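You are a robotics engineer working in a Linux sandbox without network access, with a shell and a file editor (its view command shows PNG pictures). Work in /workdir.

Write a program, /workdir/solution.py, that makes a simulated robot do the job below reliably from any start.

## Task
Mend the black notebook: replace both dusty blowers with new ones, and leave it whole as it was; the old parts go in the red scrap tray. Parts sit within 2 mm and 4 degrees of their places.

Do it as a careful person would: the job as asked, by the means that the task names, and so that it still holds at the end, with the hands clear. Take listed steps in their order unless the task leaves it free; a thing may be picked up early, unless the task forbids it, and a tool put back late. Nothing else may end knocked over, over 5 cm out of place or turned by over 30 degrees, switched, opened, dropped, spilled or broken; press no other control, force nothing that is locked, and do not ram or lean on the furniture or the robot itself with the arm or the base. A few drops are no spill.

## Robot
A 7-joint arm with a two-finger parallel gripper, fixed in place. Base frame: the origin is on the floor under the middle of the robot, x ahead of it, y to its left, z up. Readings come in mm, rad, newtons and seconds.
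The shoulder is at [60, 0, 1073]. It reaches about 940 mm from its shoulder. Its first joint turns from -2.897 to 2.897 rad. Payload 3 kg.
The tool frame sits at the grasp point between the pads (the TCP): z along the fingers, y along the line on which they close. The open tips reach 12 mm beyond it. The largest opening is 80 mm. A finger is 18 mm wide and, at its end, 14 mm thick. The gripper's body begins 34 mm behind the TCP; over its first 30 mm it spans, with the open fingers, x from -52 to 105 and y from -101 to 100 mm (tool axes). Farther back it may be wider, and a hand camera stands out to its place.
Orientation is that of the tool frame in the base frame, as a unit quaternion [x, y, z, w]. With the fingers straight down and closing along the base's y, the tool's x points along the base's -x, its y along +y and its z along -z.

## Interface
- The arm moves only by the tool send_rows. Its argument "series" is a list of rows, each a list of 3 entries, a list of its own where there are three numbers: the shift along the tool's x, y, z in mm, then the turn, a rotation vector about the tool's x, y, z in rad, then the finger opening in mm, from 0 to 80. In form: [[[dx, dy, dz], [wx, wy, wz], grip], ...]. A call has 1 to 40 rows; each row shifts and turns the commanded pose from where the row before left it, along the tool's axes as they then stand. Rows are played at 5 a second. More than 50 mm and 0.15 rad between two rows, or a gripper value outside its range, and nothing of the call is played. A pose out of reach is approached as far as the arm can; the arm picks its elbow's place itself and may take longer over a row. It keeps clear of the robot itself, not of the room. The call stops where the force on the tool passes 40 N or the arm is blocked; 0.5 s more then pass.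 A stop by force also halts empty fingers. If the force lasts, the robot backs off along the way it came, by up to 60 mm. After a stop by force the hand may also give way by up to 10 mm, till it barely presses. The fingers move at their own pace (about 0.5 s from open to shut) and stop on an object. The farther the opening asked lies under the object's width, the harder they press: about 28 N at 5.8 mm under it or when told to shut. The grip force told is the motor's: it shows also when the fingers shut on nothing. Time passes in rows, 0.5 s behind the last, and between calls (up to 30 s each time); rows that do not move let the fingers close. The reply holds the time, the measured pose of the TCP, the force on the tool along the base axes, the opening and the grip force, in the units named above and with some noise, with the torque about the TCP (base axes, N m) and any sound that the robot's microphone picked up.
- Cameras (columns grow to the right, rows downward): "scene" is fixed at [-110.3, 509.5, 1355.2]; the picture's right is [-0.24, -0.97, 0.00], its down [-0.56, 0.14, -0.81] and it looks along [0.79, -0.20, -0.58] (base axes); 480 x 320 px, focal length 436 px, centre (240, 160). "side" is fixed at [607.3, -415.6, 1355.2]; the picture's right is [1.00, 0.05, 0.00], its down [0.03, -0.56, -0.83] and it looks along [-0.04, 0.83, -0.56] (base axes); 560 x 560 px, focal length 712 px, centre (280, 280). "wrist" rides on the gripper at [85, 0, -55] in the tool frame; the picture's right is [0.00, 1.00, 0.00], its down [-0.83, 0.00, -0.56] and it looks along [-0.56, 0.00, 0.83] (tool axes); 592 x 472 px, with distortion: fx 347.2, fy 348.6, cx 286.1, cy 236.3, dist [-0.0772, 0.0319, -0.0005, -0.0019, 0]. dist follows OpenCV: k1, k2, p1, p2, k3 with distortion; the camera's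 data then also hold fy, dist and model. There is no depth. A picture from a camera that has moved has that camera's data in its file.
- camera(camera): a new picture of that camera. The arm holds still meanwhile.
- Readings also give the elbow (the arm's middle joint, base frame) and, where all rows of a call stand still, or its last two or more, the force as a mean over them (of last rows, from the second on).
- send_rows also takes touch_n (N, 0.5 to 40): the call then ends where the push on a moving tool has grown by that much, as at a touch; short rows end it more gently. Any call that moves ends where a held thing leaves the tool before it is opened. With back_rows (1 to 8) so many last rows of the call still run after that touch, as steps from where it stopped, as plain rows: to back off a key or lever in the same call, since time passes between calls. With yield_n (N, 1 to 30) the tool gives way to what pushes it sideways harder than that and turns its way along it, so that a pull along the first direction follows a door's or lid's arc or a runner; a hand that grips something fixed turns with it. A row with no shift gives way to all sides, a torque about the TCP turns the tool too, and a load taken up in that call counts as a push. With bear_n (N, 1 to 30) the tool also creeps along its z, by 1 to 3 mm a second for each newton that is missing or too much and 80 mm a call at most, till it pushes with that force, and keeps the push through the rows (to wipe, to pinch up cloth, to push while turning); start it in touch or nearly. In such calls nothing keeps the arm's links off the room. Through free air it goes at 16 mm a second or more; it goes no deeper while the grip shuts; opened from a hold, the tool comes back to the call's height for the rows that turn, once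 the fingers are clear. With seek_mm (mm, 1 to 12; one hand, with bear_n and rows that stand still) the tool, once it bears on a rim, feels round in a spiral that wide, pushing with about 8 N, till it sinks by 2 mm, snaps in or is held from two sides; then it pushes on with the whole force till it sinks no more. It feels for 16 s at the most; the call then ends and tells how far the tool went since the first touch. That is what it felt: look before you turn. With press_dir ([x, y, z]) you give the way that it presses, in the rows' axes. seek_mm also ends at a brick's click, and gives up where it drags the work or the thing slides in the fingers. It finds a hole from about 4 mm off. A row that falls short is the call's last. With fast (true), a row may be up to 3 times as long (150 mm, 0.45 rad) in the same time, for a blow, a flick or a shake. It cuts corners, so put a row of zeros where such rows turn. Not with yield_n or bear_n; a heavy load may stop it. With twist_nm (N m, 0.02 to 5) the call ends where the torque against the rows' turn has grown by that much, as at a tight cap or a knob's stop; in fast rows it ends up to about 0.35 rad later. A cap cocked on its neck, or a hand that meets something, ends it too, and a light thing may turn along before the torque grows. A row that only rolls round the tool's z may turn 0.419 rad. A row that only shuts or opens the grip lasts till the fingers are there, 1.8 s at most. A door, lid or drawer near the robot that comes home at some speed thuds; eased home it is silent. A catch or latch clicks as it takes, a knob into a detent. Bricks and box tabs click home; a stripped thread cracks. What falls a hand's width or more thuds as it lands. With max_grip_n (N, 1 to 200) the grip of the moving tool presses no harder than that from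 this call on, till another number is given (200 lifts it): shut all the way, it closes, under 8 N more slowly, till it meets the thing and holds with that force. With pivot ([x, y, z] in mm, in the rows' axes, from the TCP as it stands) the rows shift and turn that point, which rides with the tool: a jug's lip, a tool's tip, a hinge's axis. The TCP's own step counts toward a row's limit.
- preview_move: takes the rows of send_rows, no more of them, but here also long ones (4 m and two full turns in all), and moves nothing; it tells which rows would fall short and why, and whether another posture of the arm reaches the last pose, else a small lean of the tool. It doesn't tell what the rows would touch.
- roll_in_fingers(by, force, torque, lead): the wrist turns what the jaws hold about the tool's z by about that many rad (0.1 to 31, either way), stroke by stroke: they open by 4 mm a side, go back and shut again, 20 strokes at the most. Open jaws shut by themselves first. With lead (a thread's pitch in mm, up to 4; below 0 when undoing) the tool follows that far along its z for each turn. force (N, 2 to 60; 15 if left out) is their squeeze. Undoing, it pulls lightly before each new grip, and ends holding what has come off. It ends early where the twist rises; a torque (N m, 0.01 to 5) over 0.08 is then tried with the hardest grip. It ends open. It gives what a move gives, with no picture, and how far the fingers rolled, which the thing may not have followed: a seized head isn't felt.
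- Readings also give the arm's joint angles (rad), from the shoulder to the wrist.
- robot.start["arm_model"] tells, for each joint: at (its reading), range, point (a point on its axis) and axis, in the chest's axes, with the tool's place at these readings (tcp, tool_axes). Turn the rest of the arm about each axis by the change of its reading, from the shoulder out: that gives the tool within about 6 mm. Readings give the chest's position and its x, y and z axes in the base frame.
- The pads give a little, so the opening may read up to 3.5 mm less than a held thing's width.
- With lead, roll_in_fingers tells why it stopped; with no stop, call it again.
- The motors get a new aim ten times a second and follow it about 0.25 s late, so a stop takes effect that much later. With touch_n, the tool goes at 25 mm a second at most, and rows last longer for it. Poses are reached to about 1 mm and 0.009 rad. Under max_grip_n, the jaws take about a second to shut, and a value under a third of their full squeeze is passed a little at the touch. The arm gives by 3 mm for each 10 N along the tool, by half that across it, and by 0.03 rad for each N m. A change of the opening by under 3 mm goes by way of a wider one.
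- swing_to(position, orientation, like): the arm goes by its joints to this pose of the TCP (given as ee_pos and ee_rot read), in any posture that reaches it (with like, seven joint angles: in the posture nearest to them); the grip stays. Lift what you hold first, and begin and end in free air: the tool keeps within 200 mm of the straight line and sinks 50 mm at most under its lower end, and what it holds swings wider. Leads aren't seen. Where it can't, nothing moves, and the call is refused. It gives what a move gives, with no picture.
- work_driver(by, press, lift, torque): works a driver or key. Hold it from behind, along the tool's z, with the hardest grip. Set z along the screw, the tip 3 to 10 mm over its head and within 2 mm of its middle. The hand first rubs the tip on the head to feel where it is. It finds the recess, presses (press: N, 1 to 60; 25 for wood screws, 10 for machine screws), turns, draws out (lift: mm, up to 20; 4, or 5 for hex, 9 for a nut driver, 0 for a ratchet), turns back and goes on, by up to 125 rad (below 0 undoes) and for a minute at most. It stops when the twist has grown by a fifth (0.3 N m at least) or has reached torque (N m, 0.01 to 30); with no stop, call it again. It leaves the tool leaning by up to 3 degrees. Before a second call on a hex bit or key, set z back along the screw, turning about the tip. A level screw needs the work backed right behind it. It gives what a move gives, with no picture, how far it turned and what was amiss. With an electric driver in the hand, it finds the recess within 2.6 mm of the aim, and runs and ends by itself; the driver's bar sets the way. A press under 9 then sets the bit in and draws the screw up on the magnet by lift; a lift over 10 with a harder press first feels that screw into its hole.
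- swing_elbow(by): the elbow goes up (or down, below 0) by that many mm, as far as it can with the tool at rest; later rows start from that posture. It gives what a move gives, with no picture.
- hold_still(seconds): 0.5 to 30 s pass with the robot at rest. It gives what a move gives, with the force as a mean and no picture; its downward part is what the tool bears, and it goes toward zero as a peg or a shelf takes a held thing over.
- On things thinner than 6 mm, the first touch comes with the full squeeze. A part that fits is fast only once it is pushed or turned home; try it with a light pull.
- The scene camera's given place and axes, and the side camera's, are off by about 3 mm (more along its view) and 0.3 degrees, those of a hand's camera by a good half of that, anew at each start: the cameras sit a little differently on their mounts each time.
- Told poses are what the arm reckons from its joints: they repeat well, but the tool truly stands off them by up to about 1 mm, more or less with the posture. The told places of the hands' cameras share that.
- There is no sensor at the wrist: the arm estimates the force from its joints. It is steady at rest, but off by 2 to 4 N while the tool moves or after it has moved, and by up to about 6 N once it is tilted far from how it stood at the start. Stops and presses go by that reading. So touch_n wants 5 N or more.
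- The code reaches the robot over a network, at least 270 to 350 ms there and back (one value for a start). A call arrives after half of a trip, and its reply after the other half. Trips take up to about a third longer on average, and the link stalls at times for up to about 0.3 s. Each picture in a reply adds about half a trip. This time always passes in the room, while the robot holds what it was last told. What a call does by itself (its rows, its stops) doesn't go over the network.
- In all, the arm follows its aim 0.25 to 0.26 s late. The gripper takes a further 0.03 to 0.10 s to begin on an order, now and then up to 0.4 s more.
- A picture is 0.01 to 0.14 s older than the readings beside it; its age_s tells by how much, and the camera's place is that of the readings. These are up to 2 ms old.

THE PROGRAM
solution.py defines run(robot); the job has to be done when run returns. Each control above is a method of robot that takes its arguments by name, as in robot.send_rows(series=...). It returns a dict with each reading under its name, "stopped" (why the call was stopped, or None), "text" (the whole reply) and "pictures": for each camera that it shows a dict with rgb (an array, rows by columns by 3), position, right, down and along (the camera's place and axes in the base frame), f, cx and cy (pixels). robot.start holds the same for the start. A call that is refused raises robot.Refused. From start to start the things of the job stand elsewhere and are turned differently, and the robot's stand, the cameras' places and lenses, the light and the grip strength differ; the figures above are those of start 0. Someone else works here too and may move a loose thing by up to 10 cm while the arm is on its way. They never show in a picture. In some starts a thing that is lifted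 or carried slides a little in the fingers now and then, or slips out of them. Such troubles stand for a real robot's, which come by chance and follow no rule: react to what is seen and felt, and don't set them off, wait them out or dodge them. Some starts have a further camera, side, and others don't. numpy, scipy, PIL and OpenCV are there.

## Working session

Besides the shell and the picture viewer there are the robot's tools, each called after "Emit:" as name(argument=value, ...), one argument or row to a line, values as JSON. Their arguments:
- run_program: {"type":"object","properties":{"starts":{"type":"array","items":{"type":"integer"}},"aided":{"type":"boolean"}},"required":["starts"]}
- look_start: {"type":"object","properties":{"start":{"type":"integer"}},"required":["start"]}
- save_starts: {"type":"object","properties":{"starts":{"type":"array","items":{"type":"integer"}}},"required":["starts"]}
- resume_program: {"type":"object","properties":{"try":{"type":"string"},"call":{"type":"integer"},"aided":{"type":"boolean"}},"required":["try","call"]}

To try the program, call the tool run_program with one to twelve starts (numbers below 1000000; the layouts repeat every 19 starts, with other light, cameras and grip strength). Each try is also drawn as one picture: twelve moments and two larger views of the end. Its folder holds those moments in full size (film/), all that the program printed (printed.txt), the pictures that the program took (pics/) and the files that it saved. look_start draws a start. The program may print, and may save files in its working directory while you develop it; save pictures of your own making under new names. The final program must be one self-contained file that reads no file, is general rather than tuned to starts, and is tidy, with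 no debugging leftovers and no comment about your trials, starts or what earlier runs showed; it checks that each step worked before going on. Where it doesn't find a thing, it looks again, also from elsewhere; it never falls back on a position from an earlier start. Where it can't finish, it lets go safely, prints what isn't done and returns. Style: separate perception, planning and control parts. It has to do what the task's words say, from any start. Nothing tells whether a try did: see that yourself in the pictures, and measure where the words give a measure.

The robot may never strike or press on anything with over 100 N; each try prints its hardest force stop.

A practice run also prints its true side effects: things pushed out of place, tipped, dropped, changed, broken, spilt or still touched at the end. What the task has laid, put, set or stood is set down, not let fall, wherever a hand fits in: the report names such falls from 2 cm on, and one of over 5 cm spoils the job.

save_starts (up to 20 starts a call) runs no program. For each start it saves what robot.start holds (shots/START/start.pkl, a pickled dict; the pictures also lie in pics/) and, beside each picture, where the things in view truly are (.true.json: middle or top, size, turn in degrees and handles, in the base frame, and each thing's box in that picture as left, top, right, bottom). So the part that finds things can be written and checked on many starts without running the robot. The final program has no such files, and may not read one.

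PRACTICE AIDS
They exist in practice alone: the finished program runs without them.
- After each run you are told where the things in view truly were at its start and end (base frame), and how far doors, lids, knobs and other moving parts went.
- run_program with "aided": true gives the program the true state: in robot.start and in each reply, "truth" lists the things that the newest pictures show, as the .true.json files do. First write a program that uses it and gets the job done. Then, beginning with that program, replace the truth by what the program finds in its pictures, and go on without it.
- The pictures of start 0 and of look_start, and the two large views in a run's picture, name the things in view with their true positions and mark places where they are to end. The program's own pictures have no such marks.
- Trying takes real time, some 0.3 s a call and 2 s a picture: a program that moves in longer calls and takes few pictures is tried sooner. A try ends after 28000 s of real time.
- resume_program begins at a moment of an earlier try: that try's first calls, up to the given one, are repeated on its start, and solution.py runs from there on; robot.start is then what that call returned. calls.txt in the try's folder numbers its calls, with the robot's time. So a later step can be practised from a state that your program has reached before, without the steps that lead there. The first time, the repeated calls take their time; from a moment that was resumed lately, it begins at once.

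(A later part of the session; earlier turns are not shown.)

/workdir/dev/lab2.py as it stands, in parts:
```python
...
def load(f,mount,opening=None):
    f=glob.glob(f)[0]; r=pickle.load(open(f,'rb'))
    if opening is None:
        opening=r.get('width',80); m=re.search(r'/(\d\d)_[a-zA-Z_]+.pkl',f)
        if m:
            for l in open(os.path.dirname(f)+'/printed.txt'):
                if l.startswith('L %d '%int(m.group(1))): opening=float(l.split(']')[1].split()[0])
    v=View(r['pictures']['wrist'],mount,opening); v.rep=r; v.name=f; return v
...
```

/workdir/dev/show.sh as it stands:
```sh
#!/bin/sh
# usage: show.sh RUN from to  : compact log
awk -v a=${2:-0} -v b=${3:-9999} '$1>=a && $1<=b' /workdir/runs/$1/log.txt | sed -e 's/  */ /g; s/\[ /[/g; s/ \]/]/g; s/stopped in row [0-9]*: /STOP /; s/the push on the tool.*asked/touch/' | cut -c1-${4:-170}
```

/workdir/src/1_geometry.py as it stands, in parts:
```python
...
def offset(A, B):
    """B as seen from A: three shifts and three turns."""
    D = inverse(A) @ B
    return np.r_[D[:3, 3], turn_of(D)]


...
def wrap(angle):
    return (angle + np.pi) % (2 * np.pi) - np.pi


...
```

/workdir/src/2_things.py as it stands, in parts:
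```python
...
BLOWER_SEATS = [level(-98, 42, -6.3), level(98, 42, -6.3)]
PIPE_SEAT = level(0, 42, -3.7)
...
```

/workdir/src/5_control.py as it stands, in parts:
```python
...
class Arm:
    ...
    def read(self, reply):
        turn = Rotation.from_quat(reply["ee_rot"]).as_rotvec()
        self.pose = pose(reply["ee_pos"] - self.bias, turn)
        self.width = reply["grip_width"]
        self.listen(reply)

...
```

Emit:
run_program(
  starts=[16,7,10,15,3,6,9,11,12,13,14,17],
)

```text
start 16: the program ran to its end; ended at 387 s after 208 calls; force stops 0; side effects: none; picture: runs/015_start16/film.png
truly, at the start (base frame, mm): new blower middle [420.0, 705.0, 744.0], turned 0.0 degrees; new blower middle [520.0, 705.0, 744.0], turned 0.0 degrees; bottom cover middle [180.0, 645.0, 765.0], turned 0.0 degrees; scrap top [470.0, 570.0, 738.0], turned 0.0 degrees; red scrap tray middle [470.0, 570.0, 746.0], turned 0.0 degrees; blue work board middle [295.0, 635.0, 729.0], turned 0.0 degrees
truly, at the end (base frame, mm): new blower middle [82.0, 687.0, 750.0], turned 0.0 degrees; new blower middle [278.0, 687.0, 750.0], turned 0.0 degrees; bottom cover middle [180.0, 645.0, 765.0], turned 0.0 degrees; dusty blower middle [428.0, 571.0, 743.0], turned 0.0 degrees; dusty blower middle [512.0, 567.0, 743.0], turned 0.0 degrees; scrap top [470.0, 570.0, 738.0], turned 0.0 degrees; red scrap tray middle [470.0, 570.0, 746.0], turned 0.0 degrees; blue work board middle [295.0, 635.0, 729.0], turned 0.0 degrees; solid state drive middle [750.0, 620.0, 727.0], turned -2.0 degrees; black notebook middle [180.0, 648.0, 748.0], turned 0.0 degrees; laptop battery middle [790.0, 530.0, 728.0], turned 1.0 degrees; computer mouse middle [459.0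, 904.0, 741.0], turned -4.0 degrees
truly, parts that move: laptop lid turns from 0 (shut) to 130 (open) degrees: -0 at the start, -0 to -0 on the way, -0 at the end
setbacks []

start 7: the program ran to its end; ended at 369 s after 207 calls; force stops 0; side effects: none; picture: runs/015_start7/film.png
truly, at the start (base frame, mm): new blower middle [470.0, 655.0, 744.0], turned 0.0 degrees; new blower middle [570.0, 655.0, 744.0], turned 0.0 degrees; bottom cover middle [230.0, 595.0, 765.0], turned 0.0 degrees; scrap top [520.0, 520.0, 738.0], turned 0.0 degrees; red scrap tray middle [520.0, 520.0, 746.0], turned 0.0 degrees
truly, at the end (base frame, mm): new blower middle [132.0, 636.0, 750.0], turned 0.0 degrees; new blower middle [328.0, 636.0, 750.0], turned 0.0 degrees; bottom cover middle [230.0, 594.0, 765.0], turned 0.0 degrees; dusty blower middle [475.0, 520.0, 743.0], turned 0.0 degrees; dusty blower middle [564.0, 519.0, 743.0], turned 0.0 degrees; scrap top [520.0, 520.0, 738.0], turned 0.0 degrees; red scrap tray middle [520.0, 520.0, 746.0], turned 0.0 degrees; blue work board middle [345.0, 585.0, 729.0], turned 0.0 degrees; solid state drive middle [800.0, 570.0, 727.0], turned -2.0 degrees; black notebook middle [230.0, 597.0, 748.0], turned 0.0 degrees; laptop battery middle [840.0, 480.0, 728.0], turned 1.0 degrees; computer mouse middle [509.0, 854.0, 741.0], turned -4.0 degrees
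setbacks []

start 10: the program ran to its end; ended at 369 s after 203 calls; force stops 0; side effects: none; picture: runs/015_start10/film.png
truly, at the start (base frame, mm): new blower middle [370.0, 555.0, 744.0], turned 0.0 degrees; new blower middle [470.0, 555.0, 744.0], turned 0.0 degrees; bottom cover middle [130.0, 495.0, 765.0], turned 0.0 degrees; scrap top [420.0, 420.0, 738.0], turned 0.0 degrees; red scrap tray middle [420.0, 420.0, 746.0], turned 0.0 degrees; blue work board middle [245.0, 485.0, 729.0], turned 0.0 degrees; solid state drive middle [700.0, 470.0, 727.0], turned -2.0 degrees; laptop battery middle [740.0, 380.0, 728.0], turned 1.0 degrees
truly, at the end (base frame, mm): new blower middle [32.0, 537.0, 750.0], turned 0.0 degrees; new blower middle [228.0, 536.0, 750.0], turned 0.0 degrees; bottom cover middle [130.0, 495.0, 765.0], turned 0.0 degrees; dusty blower middle [378.0, 419.0, 743.0], turned 0.0 degrees; dusty blower middle [462.0, 419.0, 743.0], turned 0.0 degrees; scrap top [420.0, 419.0, 738.0], turned 0.0 degrees; red scrap tray middle [420.0, 419.0, 746.0], turned 0.0 degrees; blue work board middle [245.0, 485.0, 729.0], turned 0.0 degrees; solid state drive middle [700.0, 470.0, 727.0], turned -2.0 degrees; black notebook middle [130.0, 498.0, 748.0], turned 0.0 degrees; laptop battery middle [740.0, 380.0, 728.0], turned 1.0 degrees; computer mouse middle [409.0, 754.0, 741.0], turned -4.0 degrees
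truly, parts that move: laptop lid turns from 0 (shut) to 130 (open) degrees: -0 at the start, -0 to -0 on the way, -0 at the end
setbacks ['72 a part slipped out of the fingers']

start 15: the program ran to its end; ended at 350 s after 191 calls; force stops 0; side effects: none; picture: runs/015_start15/film.png
truly, at the start (base frame, mm): new blower middle [420.0, 605.0, 744.0], turned 0.0 degrees; new blower middle [520.0, 605.0, 744.0], turned 0.0 degrees; bottom cover middle [180.0, 545.0, 765.0], turned 0.0 degrees; scrap top [461.0, 496.0, 738.0], turned -179.0 degrees; blue work board middle [295.0, 535.0, 729.0], turned 0.0 degrees; red scrap tray middle [461.0, 496.0, 746.0], turned -179.0 degrees; black notebook middle [180.0, 548.0, 748.0], turned 0.0 degrees
truly, at the end (base frame, mm): new blower middle [85.0, 588.0, 750.0], turned 0.0 degrees; new blower middle [281.0, 587.0, 750.0], turned 0.0 degrees; bottom cover middle [183.0, 545.0, 765.0], turned 0.0 degrees; dusty blower middle [418.0, 495.0, 743.0], turned 3.0 degrees; dusty blower middle [503.0, 499.0, 743.0], turned 1.0 degrees; scrap top [461.0, 496.0, 738.0], turned -179.0 degrees; red scrap tray middle [461.0, 496.0, 746.0], turned -179.0 degrees; blue work board middle [295.0, 535.0, 729.0], turned 0.0 degrees; black notebook middle [183.0, 548.0, 748.0], turned 0.0 degrees; solid state drive middle [750.0, 520.0, 727.0], turned -2.0 degrees; computer mouse middle [459.0, 804.0, 741.0], turned -4.0 degrees; laptop battery middle [790.0, 430.0, 728.0], turned 1.0 degrees
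truly, parts that move: laptop lid turns from 0 (shut) to 130 (open) degrees: -0 at the start, -0 to -0 on the way, -0 at the end
setbacks []

start 3: the program ran to its end; ended at 353 s after 188 calls; force stops 0; side effects: none; picture: runs/015_start3/film.png
truly, at the start (base frame, mm): new blower middle [583.0, 202.0, 744.0], turned -45.0 degrees; new blower middle [654.0, 131.0, 744.0], turned -45.0 degrees; bottom cover middle [371.0, 329.0, 765.0], turned -45.0 degrees; scrap top [523.0, 71.0, 738.0], turned -45.0 degrees; blue work board middle [445.0, 241.0, 729.0], turned -45.0 degrees; black notebook middle [373.0, 331.0, 748.0], turned -45.0 degrees; red scrap tray middle [523.0, 71.0, 746.0], turned -45.0 degrees; notebook leaflet middle [550.0, 509.0, 857.0], turned -45.0 degrees
truly, at the end (base frame, mm): new blower middle [332.0, 427.0, 750.0], turned -45.0 degrees; new blower middle [470.0, 289.0, 750.0], turned -45.0 degrees; bottom cover middle [371.0, 328.0, 765.0], turned -45.0 degrees; dusty blower middle [493.0, 104.0, 743.0], turned -45.0 degrees; dusty blower middle [552.0, 42.0, 743.0], turned -45.0 degrees; scrap top [523.0, 71.0, 738.0], turned -45.0 degrees; red scrap tray middle [523.0, 71.0, 746.0], turned -45.0 degrees; blue work board middle [445.0, 241.0, 729.0], turned -45.0 degrees; solid state drive middle [757.0, -92.0, 727.0], turned -47.0 degrees; black notebook middle [373.0, 331.0, 748.0], turned -45.0 degrees; laptop battery middle [721.0, -184.0, 728.0], turned -44.0 degrees; computer mouse middle [752.0, 315.0, 741.0], turned -49.0 degrees
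truly, parts that move: laptop lid turns from 0 (shut) to 130 (open) degrees: -0 at the start, -0 to -0 on the way, -0 at the end
setbacks []

start 6: the program ran to its end; ended at 355 s after 190 calls; force stops 0; side effects: none; picture: runs/015_start6/film.png
truly, at the start (base frame, mm): new blower middle [583.0, 202.0, 744.0], turned -45.0 degrees; new blower middle [654.0, 131.0, 744.0], turned -45.0 degrees; bottom cover middle [371.0, 329.0, 765.0], turned -45.0 degrees; scrap top [523.0, 71.0, 738.0], turned -45.0 degrees; black notebook middle [373.0, 331.0, 748.0], turned -45.0 degrees; notebook leaflet middle [555.0, 511.0, 857.0], turned -46.0 degrees; blue work board middle [445.0, 241.0, 729.0], turned -45.0 degrees; red scrap tray middle [523.0, 71.0, 746.0], turned -45.0 degrees; memory module middle [698.0, 643.0, 916.0], turned -44.0 degrees; computer mouse middle [752.0, 315.0, 741.0], turned -49.0 degrees; laptop lid middle [647.0, 694.0, 899.0], turned to -0.0 degrees (shut 0.0, open 130.0); laptop middle [649.0, 696.0, 913.0], turned -44.0 degrees; dust brush middle [773.0, 619.0, 923.0], turned 145.0 degrees
truly, at the end (base frame, mm): new blower middle [331.0, 427.0, 750.0], turned -45.0 degrees; new blower middle [470.0, 289.0, 750.0], turned -45.0 degrees; bottom cover middle [371.0, 328.0, 765.0], turned -45.0 degrees; dusty blower middle [493.0, 101.0, 743.0], turned -45.0 degrees; dusty blower middle [553.0, 42.0, 743.0], turned -45.0 degrees; scrap top [523.0, 71.0, 738.0], turned -45.0 degrees; red scrap tray middle [523.0, 71.0, 746.0], turned -45.0 degrees; blue work board middle [445.0, 241.0, 729.0], turned -45.0 degrees; solid state drive middle [757.0, -92.0, 727.0], turned -47.0 degrees; black notebook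 middle [373.0, 331.0, 748.0], turned -45.0 degrees; laptop battery middle [721.0, -184.0, 728.0], turned -44.0 degrees; computer mouse middle [752.0, 315.0, 741.0], turned -49.0 degrees
truly, parts that move: laptop lid turns from 0 (shut) to 130 (open) degrees: -0 at the start, -0 to -0 on the way, -0 at the end
setbacks []

start 9: the program ran to its end; ended at 354 s after 189 calls; force stops 0; side effects: none; picture: runs/015_start9/film.png
truly, at the start (base frame, mm): new blower middle [555.0, -320.0, 744.0], turned -90.0 degrees; new blower middle [555.0, -420.0, 744.0], turned -90.0 degrees; bottom cover middle [495.0, -80.0, 765.0], turned -90.0 degrees; scrap top [420.0, -370.0, 738.0], turned -90.0 degrees; black notebook middle [498.0, -80.0, 748.0], turned -90.0 degrees; notebook leaflet middle [783.0, -88.0, 857.0], turned -92.0 degrees; blue work board middle [485.0, -195.0, 729.0], turned -90.0 degrees
truly, at the end (base frame, mm): new blower middle [536.0, 18.0, 750.0], turned -90.0 degrees; new blower middle [537.0, -178.0, 750.0], turned -90.0 degrees; bottom cover middle [495.0, -80.0, 766.0], turned -90.0 degrees; dusty blower middle [418.0, -328.0, 743.0], turned -89.0 degrees; dusty blower middle [420.0, -413.0, 743.0], turned -90.0 degrees; scrap top [420.0, -370.0, 738.0], turned -90.0 degrees; red scrap tray middle [420.0, -370.0, 746.0], turned -90.0 degrees; blue work board middle [485.0, -195.0, 729.0], turned -90.0 degrees; solid state drive middle [470.0, -650.0, 727.0], turned -92.0 degrees; black notebook middle [498.0, -80.0, 748.0], turned -90.0 degrees; laptop battery middle [380.0, -690.0, 728.0], turned -89.0 degrees; computer mouse middle [754.0, -359.0, 741.0], turned -94.0 degrees
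setbacks []

start 11: the program ran to its end; ended at 381 s after 195 calls; force stops 0; side effects: none; picture: runs/015_start11/film.png
truly, at the start (base frame, mm): new blower middle [470.0, 605.0, 744.0], turned 0.0 degrees; new blower middle [570.0, 605.0, 744.0], turned 0.0 degrees; bottom cover middle [230.0, 545.0, 765.0], turned 0.0 degrees; scrap top [520.0, 470.0, 738.0], turned 0.0 degrees; black notebook middle [230.0, 548.0, 748.0], turned 0.0 degrees; blue work board middle [345.0, 535.0, 729.0], turned 0.0 degrees; red scrap tray middle [520.0, 470.0, 746.0], turned 0.0 degrees
truly, at the end (base frame, mm): new blower middle [132.0, 587.0, 750.0], turned 0.0 degrees; new blower middle [328.0, 587.0, 750.0], turned 0.0 degrees; bottom cover middle [230.0, 545.0, 765.0], turned 0.0 degrees; dusty blower middle [477.0, 468.0, 743.0], turned -1.0 degrees; dusty blower middle [562.0, 467.0, 743.0], turned 0.0 degrees; scrap top [520.0, 470.0, 738.0], turned 0.0 degrees; red scrap tray middle [520.0, 470.0, 746.0], turned 0.0 degrees; blue work board middle [345.0, 535.0, 729.0], turned 0.0 degrees; solid state drive middle [800.0, 520.0, 727.0], turned -2.0 degrees; black notebook middle [230.0, 548.0, 748.0], turned 0.0 degrees; laptop battery middle [840.0, 430.0, 728.0], turned 1.0 degrees; computer mouse middle [509.0, 804.0, 741.0], turned -4.0 degrees
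truly, parts that move: laptop lid turns from 0 (shut) to 130 (open) degrees: -0 at the start, -0 to -0 on the way, -0 at the end
setbacks []

start 12: the program ran to its end; ended at 369 s after 207 calls; force stops 0; side effects: none; picture: runs/015_start12/film.png
truly, at the start (base frame, mm): new blower middle [370.0, 655.0, 744.0], turned 0.0 degrees; new blower middle [470.0, 655.0, 744.0], turned 0.0 degrees; bottom cover middle [130.0, 595.0, 765.0], turned 0.0 degrees; scrap top [420.0, 520.0, 738.0], turned 0.0 degrees; blue work board middle [245.0, 585.0, 729.0], turned 0.0 degrees; red scrap tray middle [420.0, 520.0, 746.0], turned 0.0 degrees; black notebook middle [130.0, 598.0, 748.0], turned 0.0 degrees
truly, at the end (base frame, mm): new blower middle [32.0, 637.0, 750.0], turned 0.0 degrees; new blower middle [228.0, 636.0, 750.0], turned 0.0 degrees; bottom cover middle [130.0, 594.0, 765.0], turned 0.0 degrees; dusty blower middle [377.0, 521.0, 743.0], turned 0.0 degrees; dusty blower middle [462.0, 520.0, 743.0], turned 0.0 degrees; scrap top [420.0, 520.0, 738.0], turned 0.0 degrees; red scrap tray middle [420.0, 520.0, 746.0], turned 0.0 degrees; blue work board middle [245.0, 585.0, 729.0], turned 0.0 degrees; solid state drive middle [700.0, 570.0, 727.0], turned -2.0 degrees; black notebook middle [130.0, 597.0, 748.0], turned 0.0 degrees; laptop battery middle [740.0, 480.0, 728.0], turned 1.0 degrees; computer mouse middle [409.0, 854.0, 741.0], turned -4.0 degrees
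truly, parts that move: laptop lid turns from 0 (shut) to 130 (open) degrees: -0 at the start, -0 to -0 on the way, -0 at the end
setbacks ['115 a part slipped out of the fingers']

start 13: the program ran to its end; ended at 367 s after 202 calls; force stops 0; side effects: none; picture: runs/015_start13/film.png
truly, at the start (base frame, mm): new blower middle [370.0, 555.0, 744.0], turned 0.0 degrees; new blower middle [470.0, 555.0, 744.0], turned 0.0 degrees; bottom cover middle [130.0, 495.0, 765.0], turned 0.0 degrees; scrap top [420.0, 420.0, 738.0], turned 0.0 degrees; red scrap tray middle [420.0, 420.0, 746.0], turned 0.0 degrees; blue work board middle [245.0, 485.0, 729.0], turned 0.0 degrees; black notebook middle [130.0, 498.0, 748.0], turned 0.0 degrees; solid state drive middle [700.0, 470.0, 727.0], turned -2.0 degrees; laptop battery middle [740.0, 380.0, 728.0], turned 1.0 degrees
truly, at the end (base frame, mm): new blower middle [33.0, 537.0, 750.0], turned 0.0 degrees; new blower middle [229.0, 536.0, 750.0], turned 0.0 degrees; bottom cover middle [130.0, 494.0, 765.0], turned 0.0 degrees; dusty blower middle [378.0, 420.0, 743.0], turned 0.0 degrees; dusty blower middle [461.0, 417.0, 743.0], turned 2.0 degrees; scrap top [420.0, 420.0, 738.0], turned 0.0 degrees; red scrap tray middle [420.0, 420.0, 746.0], turned 0.0 degrees; blue work board middle [245.0, 485.0, 729.0], turned 0.0 degrees; solid state drive middle [700.0, 470.0, 727.0], turned -2.0 degrees; black notebook middle [130.0, 497.0, 748.0], turned 0.0 degrees; laptop battery middle [740.0, 380.0, 728.0], turned 1.0 degrees; computer mouse middle [409.0, 754.0, 741.0], turned -4.0 degrees
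setbacks ['128 a part slipped out of the fingers']

start 14: the program ran to its end; ended at 346 s after 190 calls; force stops 0; side effects: none; picture: runs/015_start14/film.png
truly, at the start (base frame, mm): new blower middle [689.0, 96.0, 744.0], turned -45.0 degrees; new blower middle [760.0, 25.0, 744.0], turned -45.0 degrees; bottom cover middle [477.0, 223.0, 765.0], turned -45.0 degrees; scrap top [629.0, -35.0, 738.0], turned -45.0 degrees; red scrap tray middle [629.0, -35.0, 746.0], turned -45.0 degrees; blue work board middle [551.0, 135.0, 729.0], turned -45.0 degrees; black notebook middle [479.0, 225.0, 748.0], turned -45.0 degrees
truly, at the end (base frame, mm): new blower middle [437.0, 322.0, 750.0], turned -45.0 degrees; new blower middle [576.0, 183.0, 750.0], turned -45.0 degrees; bottom cover middle [477.0, 223.0, 765.0], turned -45.0 degrees; dusty blower middle [597.0, -6.0, 743.0], turned -43.0 degrees; dusty blower middle [661.0, -64.0, 743.0], turned -45.0 degrees; scrap top [629.0, -35.0, 738.0], turned -45.0 degrees; red scrap tray middle [629.0, -35.0, 746.0], turned -45.0 degrees; blue work board middle [551.0, 135.0, 729.0], turned -45.0 degrees; solid state drive middle [863.0, -198.0, 727.0], turned -47.0 degrees; black notebook middle [479.0, 225.0, 748.0], turned -45.0 degrees; laptop battery middle [827.0, -290.0, 728.0], turned -44.0 degrees; computer mouse middle [858.0, 209.0, 741.0], turned -49.0 degrees
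setbacks []

start 17: the program ran to its end; ended at 352 s after 189 calls; force stops 0; side effects: none; picture: runs/015_start17/film.png
truly, at the start (base frame, mm): new blower middle [654.0, 272.0, 744.0], turned -45.0 degrees; new blower middle [725.0, 202.0, 744.0], turned -45.0 degrees; bottom cover middle [442.0, 400.0, 765.0], turned -45.0 degrees; scrap top [594.0, 142.0, 738.0], turned -45.0 degrees; red scrap tray middle [594.0, 142.0, 746.0], turned -45.0 degrees; blue work board middle [516.0, 311.0, 729.0], turned -45.0 degrees; black notebook middle [444.0, 402.0, 748.0], turned -45.0 degrees
truly, at the end (base frame, mm): new blower middle [402.0, 498.0, 750.0], turned -45.0 degrees; new blower middle [540.0, 359.0, 750.0], turned -45.0 degrees; bottom cover middle [441.0, 399.0, 765.0], turned -45.0 degrees; dusty blower middle [561.0, 173.0, 743.0], turned -45.0 degrees; dusty blower middle [621.0, 110.0, 743.0], turned -44.0 degrees; scrap top [594.0, 142.0, 738.0], turned -45.0 degrees; red scrap tray middle [594.0, 142.0, 746.0], turned -45.0 degrees; blue work board middle [516.0, 311.0, 729.0], turned -45.0 degrees; black notebook middle [443.0, 401.0, 748.0], turned -45.0 degrees; solid state drive middle [827.0, -21.0, 727.0], turned -47.0 degrees; laptop battery middle [792.0, -113.0, 728.0], turned -44.0 degrees; computer mouse middle [822.0, 386.0, 741.0], turned -49.0 degrees
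truly, parts that move: laptop lid turns from 0 (shut) to 130 (open) degrees: -0 at the start, -0 to -0 on the way, -0 at the end
setbacks []
```

```bash
cd /workdir; cat > dev/sumry.py <<'E'
from lab2 import *
# per run: sounds, pecks, final seat errors
for d in sorted(glob.glob('runs/%s*'%sys.argv[1]),key=lambda d:int(d.split('start')[1])):
    L=open(d+'/log.txt').read().splitlines(); R=pickle.load(open(d+'/rec.pkl','rb'))
    snd=''; 
    for l in L:
        if ' STEP ' in l: snd+='|'
        if 'heard' in l: snd+=''.join({'snap':'S','pop':'p'}.get(w,w[0].upper()+'?') for w in re.findall(r'[a-z]+',l.split('heard:')[1].split('stopped')[0]))
    case=None; err={}
    for r in R:
        if not r['ok']: continue
        if r['name']=='notebook': case=r['now']
        if r['name'] in('new blower','heat pipe','cover') and case is not None:
            seats={'new blower':BLOWER_SEATS,'heat pipe':[PIPE_SEAT],'cover':[np.eye(4)]}[r['name']]
            e=min((offset(case@s,r['now']) for s in seats),key=lambda e:np.linalg.norm(e[:3])); err[r['idx']]=e
    low=min((r['lik'],r['name'],r['pic']) for r in R if r['ok'])
    print(d[5:],snd,' '.join('%.1f/%.1f/%.1f'%(np.linalg.norm(e[:2]),e[2],np.degrees(wrap(2*e[5])/2)) for e in err.values()),'low %.2f %s %d'%low,'NOT',sum(not r['ok'] for r in R),'pecks',sum("mv" in l and "'touch_n': 7" in l for l in L))
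E
python3 dev/sumry.py 015
```

```text
015_start3 |||p||p|p|p|S|S|S|S| 0.2/-0.1/-0.2 0.1/-0.5/0.3 0.4/-0.8/-0.1 0.4/-0.3/-0.1 low 0.63 cover 34 NOT 3 pecks 12
015_start6 |||p||p|p|p|S|S|S|S| 0.2/-0.2/0.2 0.5/-0.9/0.2 0.2/-0.3/-0.2 0.2/-0.3/0.0 low 0.71 cover 174 NOT 3 pecks 12
015_start7 |||p||p|p|p|S|S|S|S| 0.2/-0.3/-0.0 0.5/-0.4/0.4 0.4/-0.4/-0.0 0.2/-0.1/0.0 low 0.70 cover 35 NOT 3 pecks 13
015_start9 |||p||p|p|p|S|S|S|S| 0.3/0.4/-0.0 0.5/-0.9/0.1 0.4/-0.5/0.3 0.1/-0.3/0.1 low 0.70 cover 34 NOT 3 pecks 12
015_start10 |||p||p|p|p|S|S|S|S| 0.3/-0.0/0.3 0.3/-0.9/0.4 0.6/-0.8/0.0 0.3/-0.3/0.0 low 0.70 cover 19 NOT 3 pecks 13
015_start11 |||p||p|p|p|S|S|S|S| 0.2/-0.2/0.1 0.5/0.9/-0.3 0.1/-0.8/-0.1 0.4/-0.4/0.0 low 0.69 cover 35 NOT 3 pecks 12
015_start12 |||p||p|p|p|SpS|S|S|S| 0.0/-0.2/-0.1 0.4/-0.7/0.6 0.4/-0.4/-0.3 0.4/-0.3/0.1 low 0.73 cover 191 NOT 3 pecks 14
015_start13 |||p||p|p|p|S|S|S|S| 0.1/-0.0/-0.2 0.3/-0.1/-0.0 0.4/-0.5/0.2 0.2/-0.4/0.1 low 0.68 notebook 142 NOT 3 pecks 13
015_start14 |||p||p|p|p|S|S|S|S| 0.3/0.1/0.0 0.5/-0.7/0.4 0.4/-0.9/0.1 0.4/-0.1/-0.1 low 0.68 heat pipe 149 NOT 3 pecks 12
015_start15 |||p||p|p|p|S|S|S|S| 0.5/-0.2/-0.0 0.5/-1.0/0.6 2.3/-0.4/-0.1 0.1/-0.3/-0.0 low 0.66 cover 175 NOT 3 pecks 12
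015_start16 |||p||p|p|p|S|S|S|S| 0.3/-0.2/0.2 0.1/-0.2/0.1 0.5/-0.4/0.4 0.1/-0.2/0.2 low 0.75 cover 35 NOT 3 pecks 13
015_start17 |||p||p|p|p|S|S|S|S| 0.2/0.0/0.1 0.3/-0.5/0.2 0.1/-0.4/0.3 0.2/-0.4/-0.0 low 0.74 cover 173 NOT 3 pecks 12
```

View /workdir/runs/015_start9/film.png

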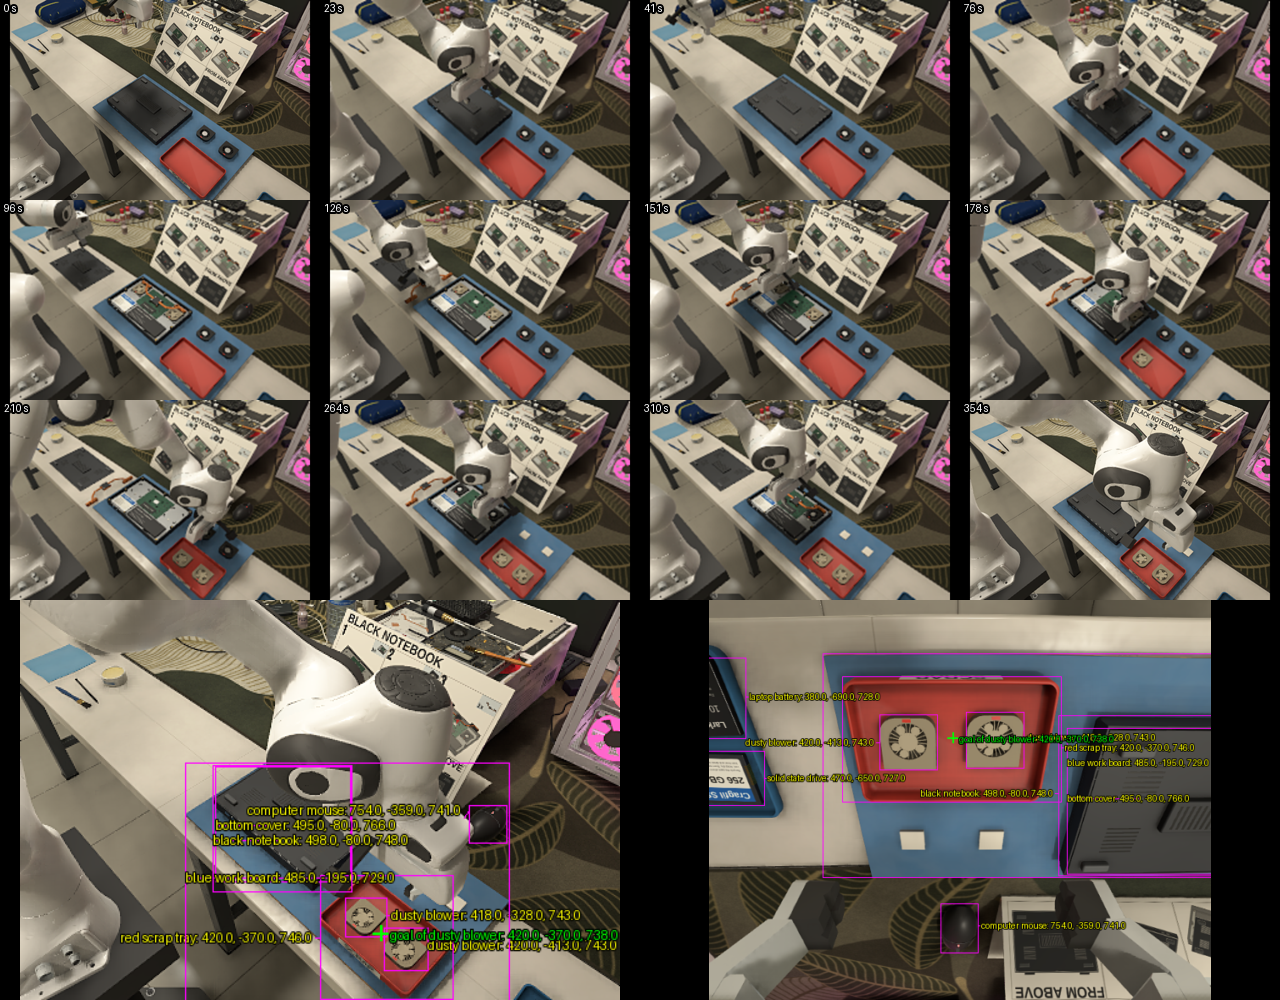

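```bash
cd /workdir; dev/show.sh 015_start15 138 170 135; echo; dev/show.sh 015_start12 110 136 135
```

```text
138 mv 3 {'max_grip_n': 3} [99. 41.7 1. -90.1 1.1] w 53.8 F [-0.4 -1.4 -0.2] 
139 mv 3 {'max_grip_n': 200} [99. 41.7 1. -90.1 1.2] w 60.7 F [-0.3 -0.7 -0.3] 
140 mv 3 [98.9 41.7 20.4 -90.1 1.1] w 60.7 F [0.4 -0.9 -0.8] 
141 mv 1 [99.4 40.7 66.7 -90.1 1.1] w 60.7 F [0.7 -0.1 -0.2] 
142 SEE new blower 0.77 [100.5 41.5 -6.5 -0.2 0.2] d [2.3 -0.4 0.1 -3.1 -3.2 -3.8] dust 0.32
142 STEP fit_pipe t=263
142 PLAN heat pipe lack 0.0 cost 0.54 from [-244.9 -40.3 -26.5 -90.6 4.3] to [0.2 41.9 0.2 -0.1 0.] 0.0s
142 PLAN heat pipe lack 0.0 cost 0.54 from [-244.9 -40.3 -26.5 -90.6 4.3] to [0.2 41.9 0.2 -0.1 0.] 0.0s
143 mv 9 [-244.6 -39.1 64. -90.5 4.1] w 40.7 F [-0.2 -0.6 -0.4] 
144 SEE heat pipe 0.75 [-244.5 -40.3 -30.4 -90.5 4.5] d [0. 0.2 -0.2 4.7 1.8 0.4] 
145 mv 7 {'touch_n': 12} [-245. -39.7 -2.9 -90.5 4.7] w 40.7 F [-1.2 0.2 -0.3] 
146 SEE heat pipe 0.80 [-244.4 -40.2 -30.3 -90.4 4.] d [-0.1 0.1 0.1 -9.9 1.2 1.7] 
147 mv 6 {'touch_n': 7} [-244.3 -40.1 -26.5 -90. 3.7] w 40.7 F [0.4 -0.3 -0.5] 
148 mv 3 {'max_grip_n': 200} [-244.8 -40.4 -26.5 -90. 3.7] w 33.5 F [0. -1.4 0.7] 
149 mv 4 [-244.8 -40.4 -18.3 -90.2 3.8] w 33.5 F [-0.4 -0.6 -1.6] 
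150 SEE heat pipe 0.70 [-245. -40.8 -21.8 -90.3 3.6] d [0.7 -0.4 0.2 -7.4 -0.8 6.6] 
151 mv 20 [-0.3 42.7 23.3 -0.2 0.4] w 33.5 F [-0.5 -1.2 -1.] 
152 SEE heat pipe 0.77 [-0.9 42.3 20. -0.6 0.8] d [-0.1 0.1 0.1 12.1 0.9 -4.] 
152 SEE notebook 0.72 [2.4 -0.1 0.2 -0.3 0.] d [2.3 -0. 0. 0. 0. -3.2] 
153 mv 1 [2.5 43. 22.8 0. 0.5] w 33.5 F [-0.4 -1. 0.] 
154 mv 4 {'touch_n': 8} [2.1 42. 7.9 0.2 0.5] w 33.5 F [-0.2 -0.5 -1.] 
155 mv 3 {'max_grip_n': 12} [2.2 42. 7.7 0.2 0.6] w 33.7 F [-0.3 -0.5 -1.5] 
156 SEE heat pipe 0.87 [1.8 41.4 4.6 -0.2 0.5] d [-0. -0. -0.1 -5.7 0. 0.5] 
156 SEE notebook 0.73 [2.6 -0.5 0.6 -0.2 0.] d [0.2 -0.3 0.3 0. 0. 1.] 
157 mv 8 {'touch_n': 7} [3.2 42.3 -0.1 0. 0.1] w 33.8 F [-0.3 -0.6 -0.8] heard: snap STOP the force on the tool changed by as much as w
158 mv 3 {'max_grip_n': 10} [3.2 42.3 -0.1 0. 0.1] w 33.8 F [-0.2 -0.8 -0.9] 
159 mv 3 {'max_grip_n': 3} [3.2 42.3 -0.2 0. 0.1] w 33.8 F [0.3 -1. -1.] 
160 mv 3 {'max_grip_n': 200} [3.2 42.3 -0.1 0. 0.1] w 40.9 F [0.2 -1.5 -0.7] 
161 mv 3 [2.8 42. 20.4 0. 0.] w 40.9 F [-0.4 -1.1 -0.7] 
162 mv 2 [3.6 42.4 90.5 0. 0.] w 40.9 F [0. -1. -0.1] 
163 SEE heat pipe 0.84 [2.6 42. -3.4 -0.2 0.1] d [-0.3 0.2 0.1 1.3 0.5 -0.8] 
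163 STEP fit_cover t=298
164 mv 13 [2.9 -29. 175.1 -89.8 0.3] w 79.9 F [0. -0.9 -0.7] 
165 SEE notebook 0.75 [2.3 -0. 0.2 -0.4 0.] d [-0.3 0.4 -0.3 0. 0. -2.7] 
166 mv 13 [32.9 -0.3 89.5 0. 0.3] w 79.9 F [0.4 -0.6 -0.1] 
167 SEE notebook 0.81 [2.5 -0.2 0.1 -0.3 0.] d [0.2 -0.1 -0.1 0. 0. 1.4] 
167 PLAN cover lack 0.0 cost 0.29 from [-440.6 -40.2 -26.2 0. 0.] to [2.5 -0.2 13.4 -0.3 0.] 0.0s
167 PLAN cover lack 0.0 cost 0.29 from [-440.6 -40.2 -26.2 0. 0.] to [2.5 -0.2 13.4 -0.3 0.] 0.0s
168 mv 12 [-440.8 -41.4 80.2 0.2 0.2] w 50.9 F [0.1 -0.8 -0.1] 
169 SEE cover 0.71 [-440.9 -40.2 -39.4 -0. 0.1] d [-0.3 -0. 0.1 0.3 -0.5 -0.2] 
170 mv 9 {'touch_n': 12} [-440.8 -40.2 -1.5 0.2 0.3] w 50.9 F [-0.6 -1.1 0.6] 

110 mv 1 [-96.9 42.1 13.4 -0. 1.3] w 52.9 F [0.6 -0.5 -0.5] 
111 mv 3 {'max_grip_n': 12} [-97.1 42.2 14.3 -0.4 1.4] w 53.4 F [1.3 -0.9 -1.] 
112 SEE new blower 0.89 [-98. 41.8 2.8 -0.2 0.3] d [0. 0. -0. 2.1 0. -2.4] dust 0.37
112 SEE notebook 0.81 [0.2 0.1 0.4 -0. 0.] d [-0. -0.2 -0.2 0. 0. -0.5] 
113 mv 8 {'touch_n': 7} [-96.9 42.5 4.1 0.2 2.] w 53.4 F [1.5 -0.1 -0.4] heard: snap STOP the force on the tool changed by as much as w
114 mv 3 {'max_grip_n': 10} [-96.9 42.5 4.1 0.2 2.] w 53.4 F [1.5 -0.7 -1.4] 
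115 mv 3 {'max_grip_n': 3} [-96. 42.7 6. -0.4 1.8] w 43.5 F [2.5 -0.7 0.3] STOP the held thing left the tool; the commanded pose is now
115 SETBACK a part slipped out of the fingers
115 PLAN new blower lack 0.0 cost 0.08 from [-98. 42.2 -1.8 0.3 0.3] to [-97.8 42.1 -0.5 -0. 0.] 0.0s
115 PLAN new blower lack 0.0 cost 0.08 from [-98. 42.2 -1.8 0.3 0.3] to [-97.8 42.1 -0.5 -0. 0.] 0.0s
116 mv 1 [-96.3 43.2 37.9 -0.4 1.6] w 25.3 F [1.8 -1.3 0.4] 
117 mv 3 [-98.4 42.2 63.1 0.5 0.3] w 60.9 F [1.7 0.5 -0.4] 
118 SEE new blower 0.89 [-98.1 42.3 -6.2 0.7 1.] d [-0.1 0.2 1. -17. 0.2 6.1] dust 0.25
119 mv 5 {'touch_n': 12} [-97.9 43. 23.5 0.5 0.3] w 60.9 F [1.4 -1.1 2.8] 
120 SEE new blower 0.90 [-98. 42.1 -6.1 0.3 0.4] d [0.2 -0.3 0. 13. 1.1 -6.6] dust 0.26
121 mv 6 {'touch_n': 7} [-97.7 42.8 -1.6 0.4 0.3] w 60.9 F [1.5 -1.2 1.1] 
122 mv 3 {'max_grip_n': 200} [-97.7 42.6 -1.4 0.4 0.3] w 53.2 F [1.6 -1. 1.1] 
123 mv 4 [-97.5 42.9 7. 0.4 0.3] w 53.2 F [2.9 -0.1 -2.6] heard: pop 
124 SEE new blower 0.86 [-97.8 42.7 2.2 0.3 0.3] d [-0.1 0.2 -0.1 1.9 -0.6 -2.] dust 0.42
125 mv 2 [-97.6 42.8 7.8 -0. 0.5] w 53.2 F [3.3 0.4 -2.6] 
126 SEE new blower 0.86 [-97.7 42.6 3. -0.3 0.2] d [0. -0. 0. 0.6 0. -0.4] dust 0.41
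126 SEE notebook 0.82 [0.4 0.3 0.5 -0. 0.] d [0.2 0.1 0.1 0. 0. -0.2] 
127 mv 1 [-97.6 42.9 7.8 -0. 0.5] w 53.2 F [3.1 0.7 -2.9] 
128 mv 1 {'touch_n': 8} [-97.5 42.9 6.6 -0. 0.5] w 53.2 F [2.8 0.3 -1.7] 
129 mv 3 {'max_grip_n': 12} [-97.4 42.9 6.6 -0. 0.5] w 53.6 F [2.7 0.3 -1.9] 
130 SEE new blower 0.87 [-97.7 42.6 1.8 -0.3 0.2] d [0. 0. 0. -0.1 -0.4 -0.1] dust 0.41
130 SEE notebook 0.80 [0.4 0.3 0.6 -0. 0.] d [-0. 0. 0. 0. 0. -0.4] 
131 mv 8 {'touch_n': 7} [-97.6 42.6 -1.4 0.5 0.3] w 53.6 F [4. 0.8 -0.2] heard: snap STOP the force on the tool changed by as much as w
132 mv 3 {'max_grip_n': 10} [-97.6 42.6 -1.4 0.5 0.3] w 53.6 F [4.1 1.1 -0.7] 
133 mv 3 {'max_grip_n': 3} [-97.5 42.7 -1.4 0.5 0.3] w 53.9 F [2. -0.2 -0.7] 
134 mv 3 {'max_grip_n': 200} [-97.1 42.7 -1.4 0.5 0.3] w 60.9 F [4.4 1.1 -1.4] 
135 mv 3 [-97.2 42.1 18.9 0.5 0.3] w 60.9 F [2.4 0.2 -2.9] 
136 mv 1 [-97. 42.8 62.9 0.4 0.4] w 60.9 F [1.1 -0.4 -0.3] 
```

```bash
cd /workdir; dev/show.sh 015_start15 96 137 150 | grep -v " mv [1-4] " ; grep -h PLAN runs/015_*/log.txt | awk '{for(i=1;i<=NF;i++) if($i=="lack" && $(i+1)>0.05) print}' | cut -c1-150 | sed 's/  */ /g' | sort | uniq | head -20
```

```text
 99 SEE dusty blower 0.77 [323.4 -46.5 -12. 1.1 0.8] d [0.2 1.2 0.1 -12.2 8. 1.6] dust 0.86
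 99 STEP fit_blower t=195
 99 PLAN new blower lack 0.0 cost 0.58 from [239.2 62.3 -6.4 -0.2 0.9] to [-98. 41.6 1.8 -0. 0.] 0.1s
 99 PLAN new blower lack 0.0 cost 0.58 from [239.2 62.3 -6.4 -0.2 0.9] to [-98. 41.6 1.8 -0. 0.] 0.1s
100 mv 6 [239.4 62.4 58.5 -0.2 0.1] w 60.5 F [0.1 -1.1 0.5] 
101 SEE new blower 0.79 [240.1 59.9 -11.3 0.1 0.9] d [0.9 -2.5 3. -27.6 3.7 5.3] dust 0.46
103 SEE new blower 0.83 [239.8 59.8 -11.2 0.1 0.5] d [-0.3 -0. 0.2 4.5 -4. 0.4] dust 0.33
104 mv 6 {'touch_n': 7} [240.6 60.4 -4. 0.4 0.1] w 60.5 F [0.2 -0.9 0.3] 
107 SEE new blower 0.83 [239.5 59.9 -2.8 0.3 0.4] d [0. 0.1 -0. 15.8 -1.3 5.2] dust 0.33
108 mv 25 [-97. 41.6 9.3 0.3 0.4] w 52.8 F [0.2 0. -0.5] 
109 SEE new blower 0.84 [-98.1 41.1 1.5 -0.5 0.5] d [-0.2 0. -0.1 7.6 7.1 -3.9] dust 0.43
109 SEE notebook 0.81 [0.3 -0.6 0.3 -0.1 0.] d [0.3 -0.1 0.1 0. 0. -1.7] 
112 SEE new blower 0.83 [-98.1 41.4 1.6 0. 0.1] d [-0. 0. -0. -0.2 0. -0.3] dust 0.43
112 SEE notebook 0.82 [0.3 -0.1 0.6 -0. 0.] d [0.1 0.5 0.3 0. 0. 1.6] 
113 mv 8 {'touch_n': 7} [-97.1 42.4 1.1 0.4 0.8] w 53.2 F [0.3 -1.8 0.9] heard: snap STOP the force on the tool changed by as much as was asked; the c
119 SEE new blower 0.85 [-98.1 41.9 -6.8 0.5 1.1] d [0.1 -0. -0.4 -15. 9.5 5.2] dust 0.29
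119 STEP fit_blower t=226
119 PLAN new blower lack 0.0 cost 0.55 from [340.1 62.6 -6.9 -0.5 1.5] to [98.4 41.8 2.2 -0. 0.] 0.1s
119 PLAN new blower lack 0.0 cost 0.55 from [340.1 62.6 -6.9 -0.5 1.5] to [98.4 41.8 2.2 -0. 0.] 0.1s
120 mv 11 [340.7 61.6 58. -0.5 0.3] w 60.7 F [-1.1 -0.1 0.3] 
121 SEE new blower 0.78 [340. 59.9 -11.2 0.1 1.] d [-0.2 -2.8 3.6 -31.8 26.3 10.3] dust 0.40
121 PLAN new blower lack 10.4 cost 0.45 from [340. 60. -3.3 -89.9 1.] to [98.4 41.8 2.2 -90. 0.] 0.3s
122 mv 13 [340.7 59.8 62.5 -90.1 0.3] w 60.7 F [-0.2 0. -0.1] 
123 SEE new blower 0.79 [340.1 60. -11.4 -0.1 0.2] d [0.1 0.1 -0.2 12.3 -3.6 -4.6] dust 0.29
124 mv 5 {'touch_n': 12} [340.8 59.8 21.4 -89.8 0.2] w 60.7 F [-0.3 -0.3 0.6] 
125 SEE new blower 0.81 [340.2 59.9 -11.5 -0. 0.3] d [0.1 -0.1 -0. 5.9 -5.7 1.8] dust 0.29
126 mv 6 {'touch_n': 7} [340.3 60.3 -3.3 -89.9 0.2] w 60.7 F [-1.3 -0.6 -0.2] 
129 SEE new blower 0.73 [340. 59.7 -3.1 0. 1.4] d [-0.2 0. 0.4 -2.3 -19. 2.2] dust 0.28
130 mv 19 [99. 42. 25.2 -90. 1.] w 52.8 F [0. -0.1 -0.4] 
131 SEE new blower 0.78 [98.2 42.3 17.8 -0. 0.5] d [-0. 0.3 -0.2 7.8 0.1 2.1] dust 0.26
131 SEE notebook 0.85 [0. -0. 0.2 -0.1 0.] d [-0.3 0.1 -0.4 0. 0. -0.6] 
135 SEE new blower 0.72 [97.9 41.6 2.3 0. 0.1] d [0. 0. -0. 1.1 -0.5 1.] dust 0.25
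135 SEE notebook 0.85 [0.1 -0.1 0.2 -0.1 0.] d [0.1 -0.1 0. 0. 0. -0.] 
136 mv 8 {'touch_n': 7} [99. 41.7 1. -90.1 1.2] w 53.2 F [-0.1 -2.6 0.9] heard: snap STOP the force on the tool changed by as much as was asked; the c
119 PLAN new blower lack 20.0 cost 0.95 from [323.7 60. -6.1 -0.6 21.3] to [82.2 41.1 -1.1 0.1 20. ] 0.2s
119 PLAN new blower lack 20.0 cost 0.95 from [323.8 60. -5.7 -0.7 20. ] to [82.2 41.1 -1.1 0.1 20. ] 0.2s
120 PLAN new blower lack 33.5 cost 1.15 from [339.5 44.5 -3.7 -90.1 20.4] to [ 98.1 25.4 1.4 -90. 20. ] 0.5s
120 PLAN new blower lack 33.5 cost 1.15 from [339.7 44.6 -3.6 -90.6 20. ] to [ 98.1 25.4 1.4 -90. 20. ] 0.5s
121 PLAN new blower lack 10.4 cost 0.45 from [340. 60. -3.3 -89.9 1. ] to [ 98.4 41.8 2.2 -90. 0. ] 0.3s
```

```bash
cd /workdir; dev/show.sh 015_start10 68 78 150; echo; dev/show.sh 015_start13 124 136 150; echo;  dev/show.sh 014_start2 51 59 150
```

```text
 68 mv 6 {'touch_n': 7} [-97.7 41.4 -1.2 0.1 0.3] w 61.0 F [0. -1. -0.7] 
 69 mv 3 {'max_grip_n': 200} [-97.6 41.3 -1.1 0.1 0.4] w 52.9 F [0.1 -1. -1.2] 
 70 mv 4 [-97.7 41.3 7.2 0.1 0.4] w 52.9 F [0.9 -1.1 -1.8] heard: pop 
 71 SEE dusty blower 0.84 [-98.2 41.6 1.7 -0.1 0.3] d [-0. -0.2 -0.1 5.3 -2.2 -3.4] dust 1.01
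 72 mv 26 [219.7 -65.4 20.2 0.2 0.4] w 0.0 F [-0.3 -0.9 0.2] STOP the held thing left the tool; the commanded pose is now the measured on
 72 SETBACK a part slipped out of the fingers
 73 mv 3 {'max_grip_n': 200} [219.2 -65.2 20.2 0.2 0.4] w 0.0 F [0.1 -1. 0.2] 
 74 mv 4 [219. -65. 59.4 0.2 0.4] w 0.0 F [1. -0.7 -0.8] 
 75 mv 13 [218.7 -64.9 100.2 -90.1 0.] w 79.4 F [2.4 -1.7 -1.6] 
 76 FOUND dusty blower 0.89 [222.7 -58.1 -2. 0.1 24.] 4.8s
 76 PLAN dusty blower lack 0.0 cost 0.57 from [210. -58.2 8.8 -0.1 4.] to [232.9 -74.7 -8.3 -0.1 20.] 0.1s
 76 PLAN dusty blower lack 0.0 cost 0.57 from [210. -58.2 8.8 -0.1 4.] to [232.9 -74.7 -8.3 -0.1 20.] 0.1s
 77 mv 13 [210.5 -58.5 74. 0.1 3.9] w 60.5 F [0.5 -0.3 1.2] 
 78 SEE dusty blower 0.86 [222.9 -58.4 -1.9 -0.3 24.6] d [0.1 -0.3 0.1 1.7 9.9 -6.7] dust 0.95

124 mv 6 {'touch_n': 7} [339.7 60.8 -5.5 0.2 0.1] w 60.8 F [0.5 1.8 2.7] 
125 mv 3 {'max_grip_n': 200} [339.8 60.8 -5.7 0.2 0.1] w 52.8 F [0.4 2.1 2.7] 
126 mv 4 [339.7 60.7 2.2 0.2 0.1] w 52.8 F [1.2 3.1 -1.] 
127 SEE new blower 0.83 [340. 60. -3.1 0.1 0.4] d [0.1 0.1 -0.2 0.3 -4.2 -1.4] dust 0.29
128 mv 19 [117.1 44.6 23.1 0.1 0.5] w 0.0 F [1.3 0.6 -0.7] STOP the held thing left the tool; the commanded pose is now the measured on
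128 SETBACK a part slipped out of the fingers
129 mv 3 {'max_grip_n': 200} [117.6 44.5 23.1 0.1 0.5] w 0.0 F [1.5 1.2 -0.8] 
130 mv 4 [118. 44.6 62.8 0.1 0.5] w 0.0 F [2. 3. 0.1] 
131 mv 13 [117.3 44.7 99.9 -90.1 0.3] w 80.0 F [0.2 1.8 1.3] 
132 FOUND new blower 0.86 [123.5 51.3 4.3 -0. 24.7] 5.0s
132 PLAN new blower lack 0.0 cost 0.86 from [127.7 51.4 14.8 -0.1 14.7] to [106.2 41.8 2. 0. 10.] 0.2s
132 PLAN new blower lack 0.0 cost 0.86 from [127.7 51.4 14.8 -0.1 14.7] to [106.2 41.8 2. 0. 10.] 0.2s
133 mv 15 [128.4 51.6 79.6 0. 14.7] w 61.0 F [1.4 1.8 -0.2] 
134 SEE new blower 0.85 [123.4 51.6 3.9 0.2 24.3] d [-0.3 0.3 -0.3 1.4 7.5 3.5] dust 0.29
135 mv 5 {'touch_n': 12} [127.4 53.2 37.8 -0.1 14.6] w 61.0 F [1.8 0.4 -1.] 
136 SEE new blower 0.93 [123.7 51.6 4.2 0.2 24.3] d [0.4 -0.1 0.1 0.9 -0.9 -0.5] dust 0.32

 51 mv 3 {'max_grip_n': 200} [0. 42.2 0.8 0.2 0.1] w 33.8 F [-0.1 -0.4 1.9] heard: pop 
 52 mv 4 [0.1 41.9 8.6 0.2 0.2] w 33.8 F [-0.2 -0.1 -1.9] 
 53 SEE heat pipe 0.82 [0.4 41.3 4.5 -0. 0.1] d [-0.3 -0.4 -0.1 2.7 0.3 0.5] 
 54 mv 20 [-95.3 9.9 23.5 -35.2 0.4] w 0.0 F [-0.6 -1.8 0.2] STOP the held thing left the tool; the commanded pose is now the measured on
 54 SETBACK a part slipped out of the fingers
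 55 mv 3 {'max_grip_n': 200} [-94.9 10.1 23.4 -35.4 0.4] w 0.0 F [-0.2 0. 0.6] 
 56 mv 4 [-94.8 9.8 63.5 -35.4 0.4] w 0.0 F [-1.2 -0.3 0.9] 
 57 mv 8 [-94.8 4.1 125.1 -90.4 0.3] w 80.0 F [-1.2 0. -0.3] 
 58 FOUND heat pipe 0.84 [-36.6 26.3 2.1 -13.6 15.7] 2.6s
 58 PLAN heat pipe lack 0.3 cost 0.67 from [-36.7 25.3 5.7 -13.6 15.7] to [-244.1 -40. -24.8 -90. 0.]
 59 mv 13 [-36.4 25.9 96.3 -13.4 15.7] w 45.1 F [-1.2 -0.5 3.2] 
```

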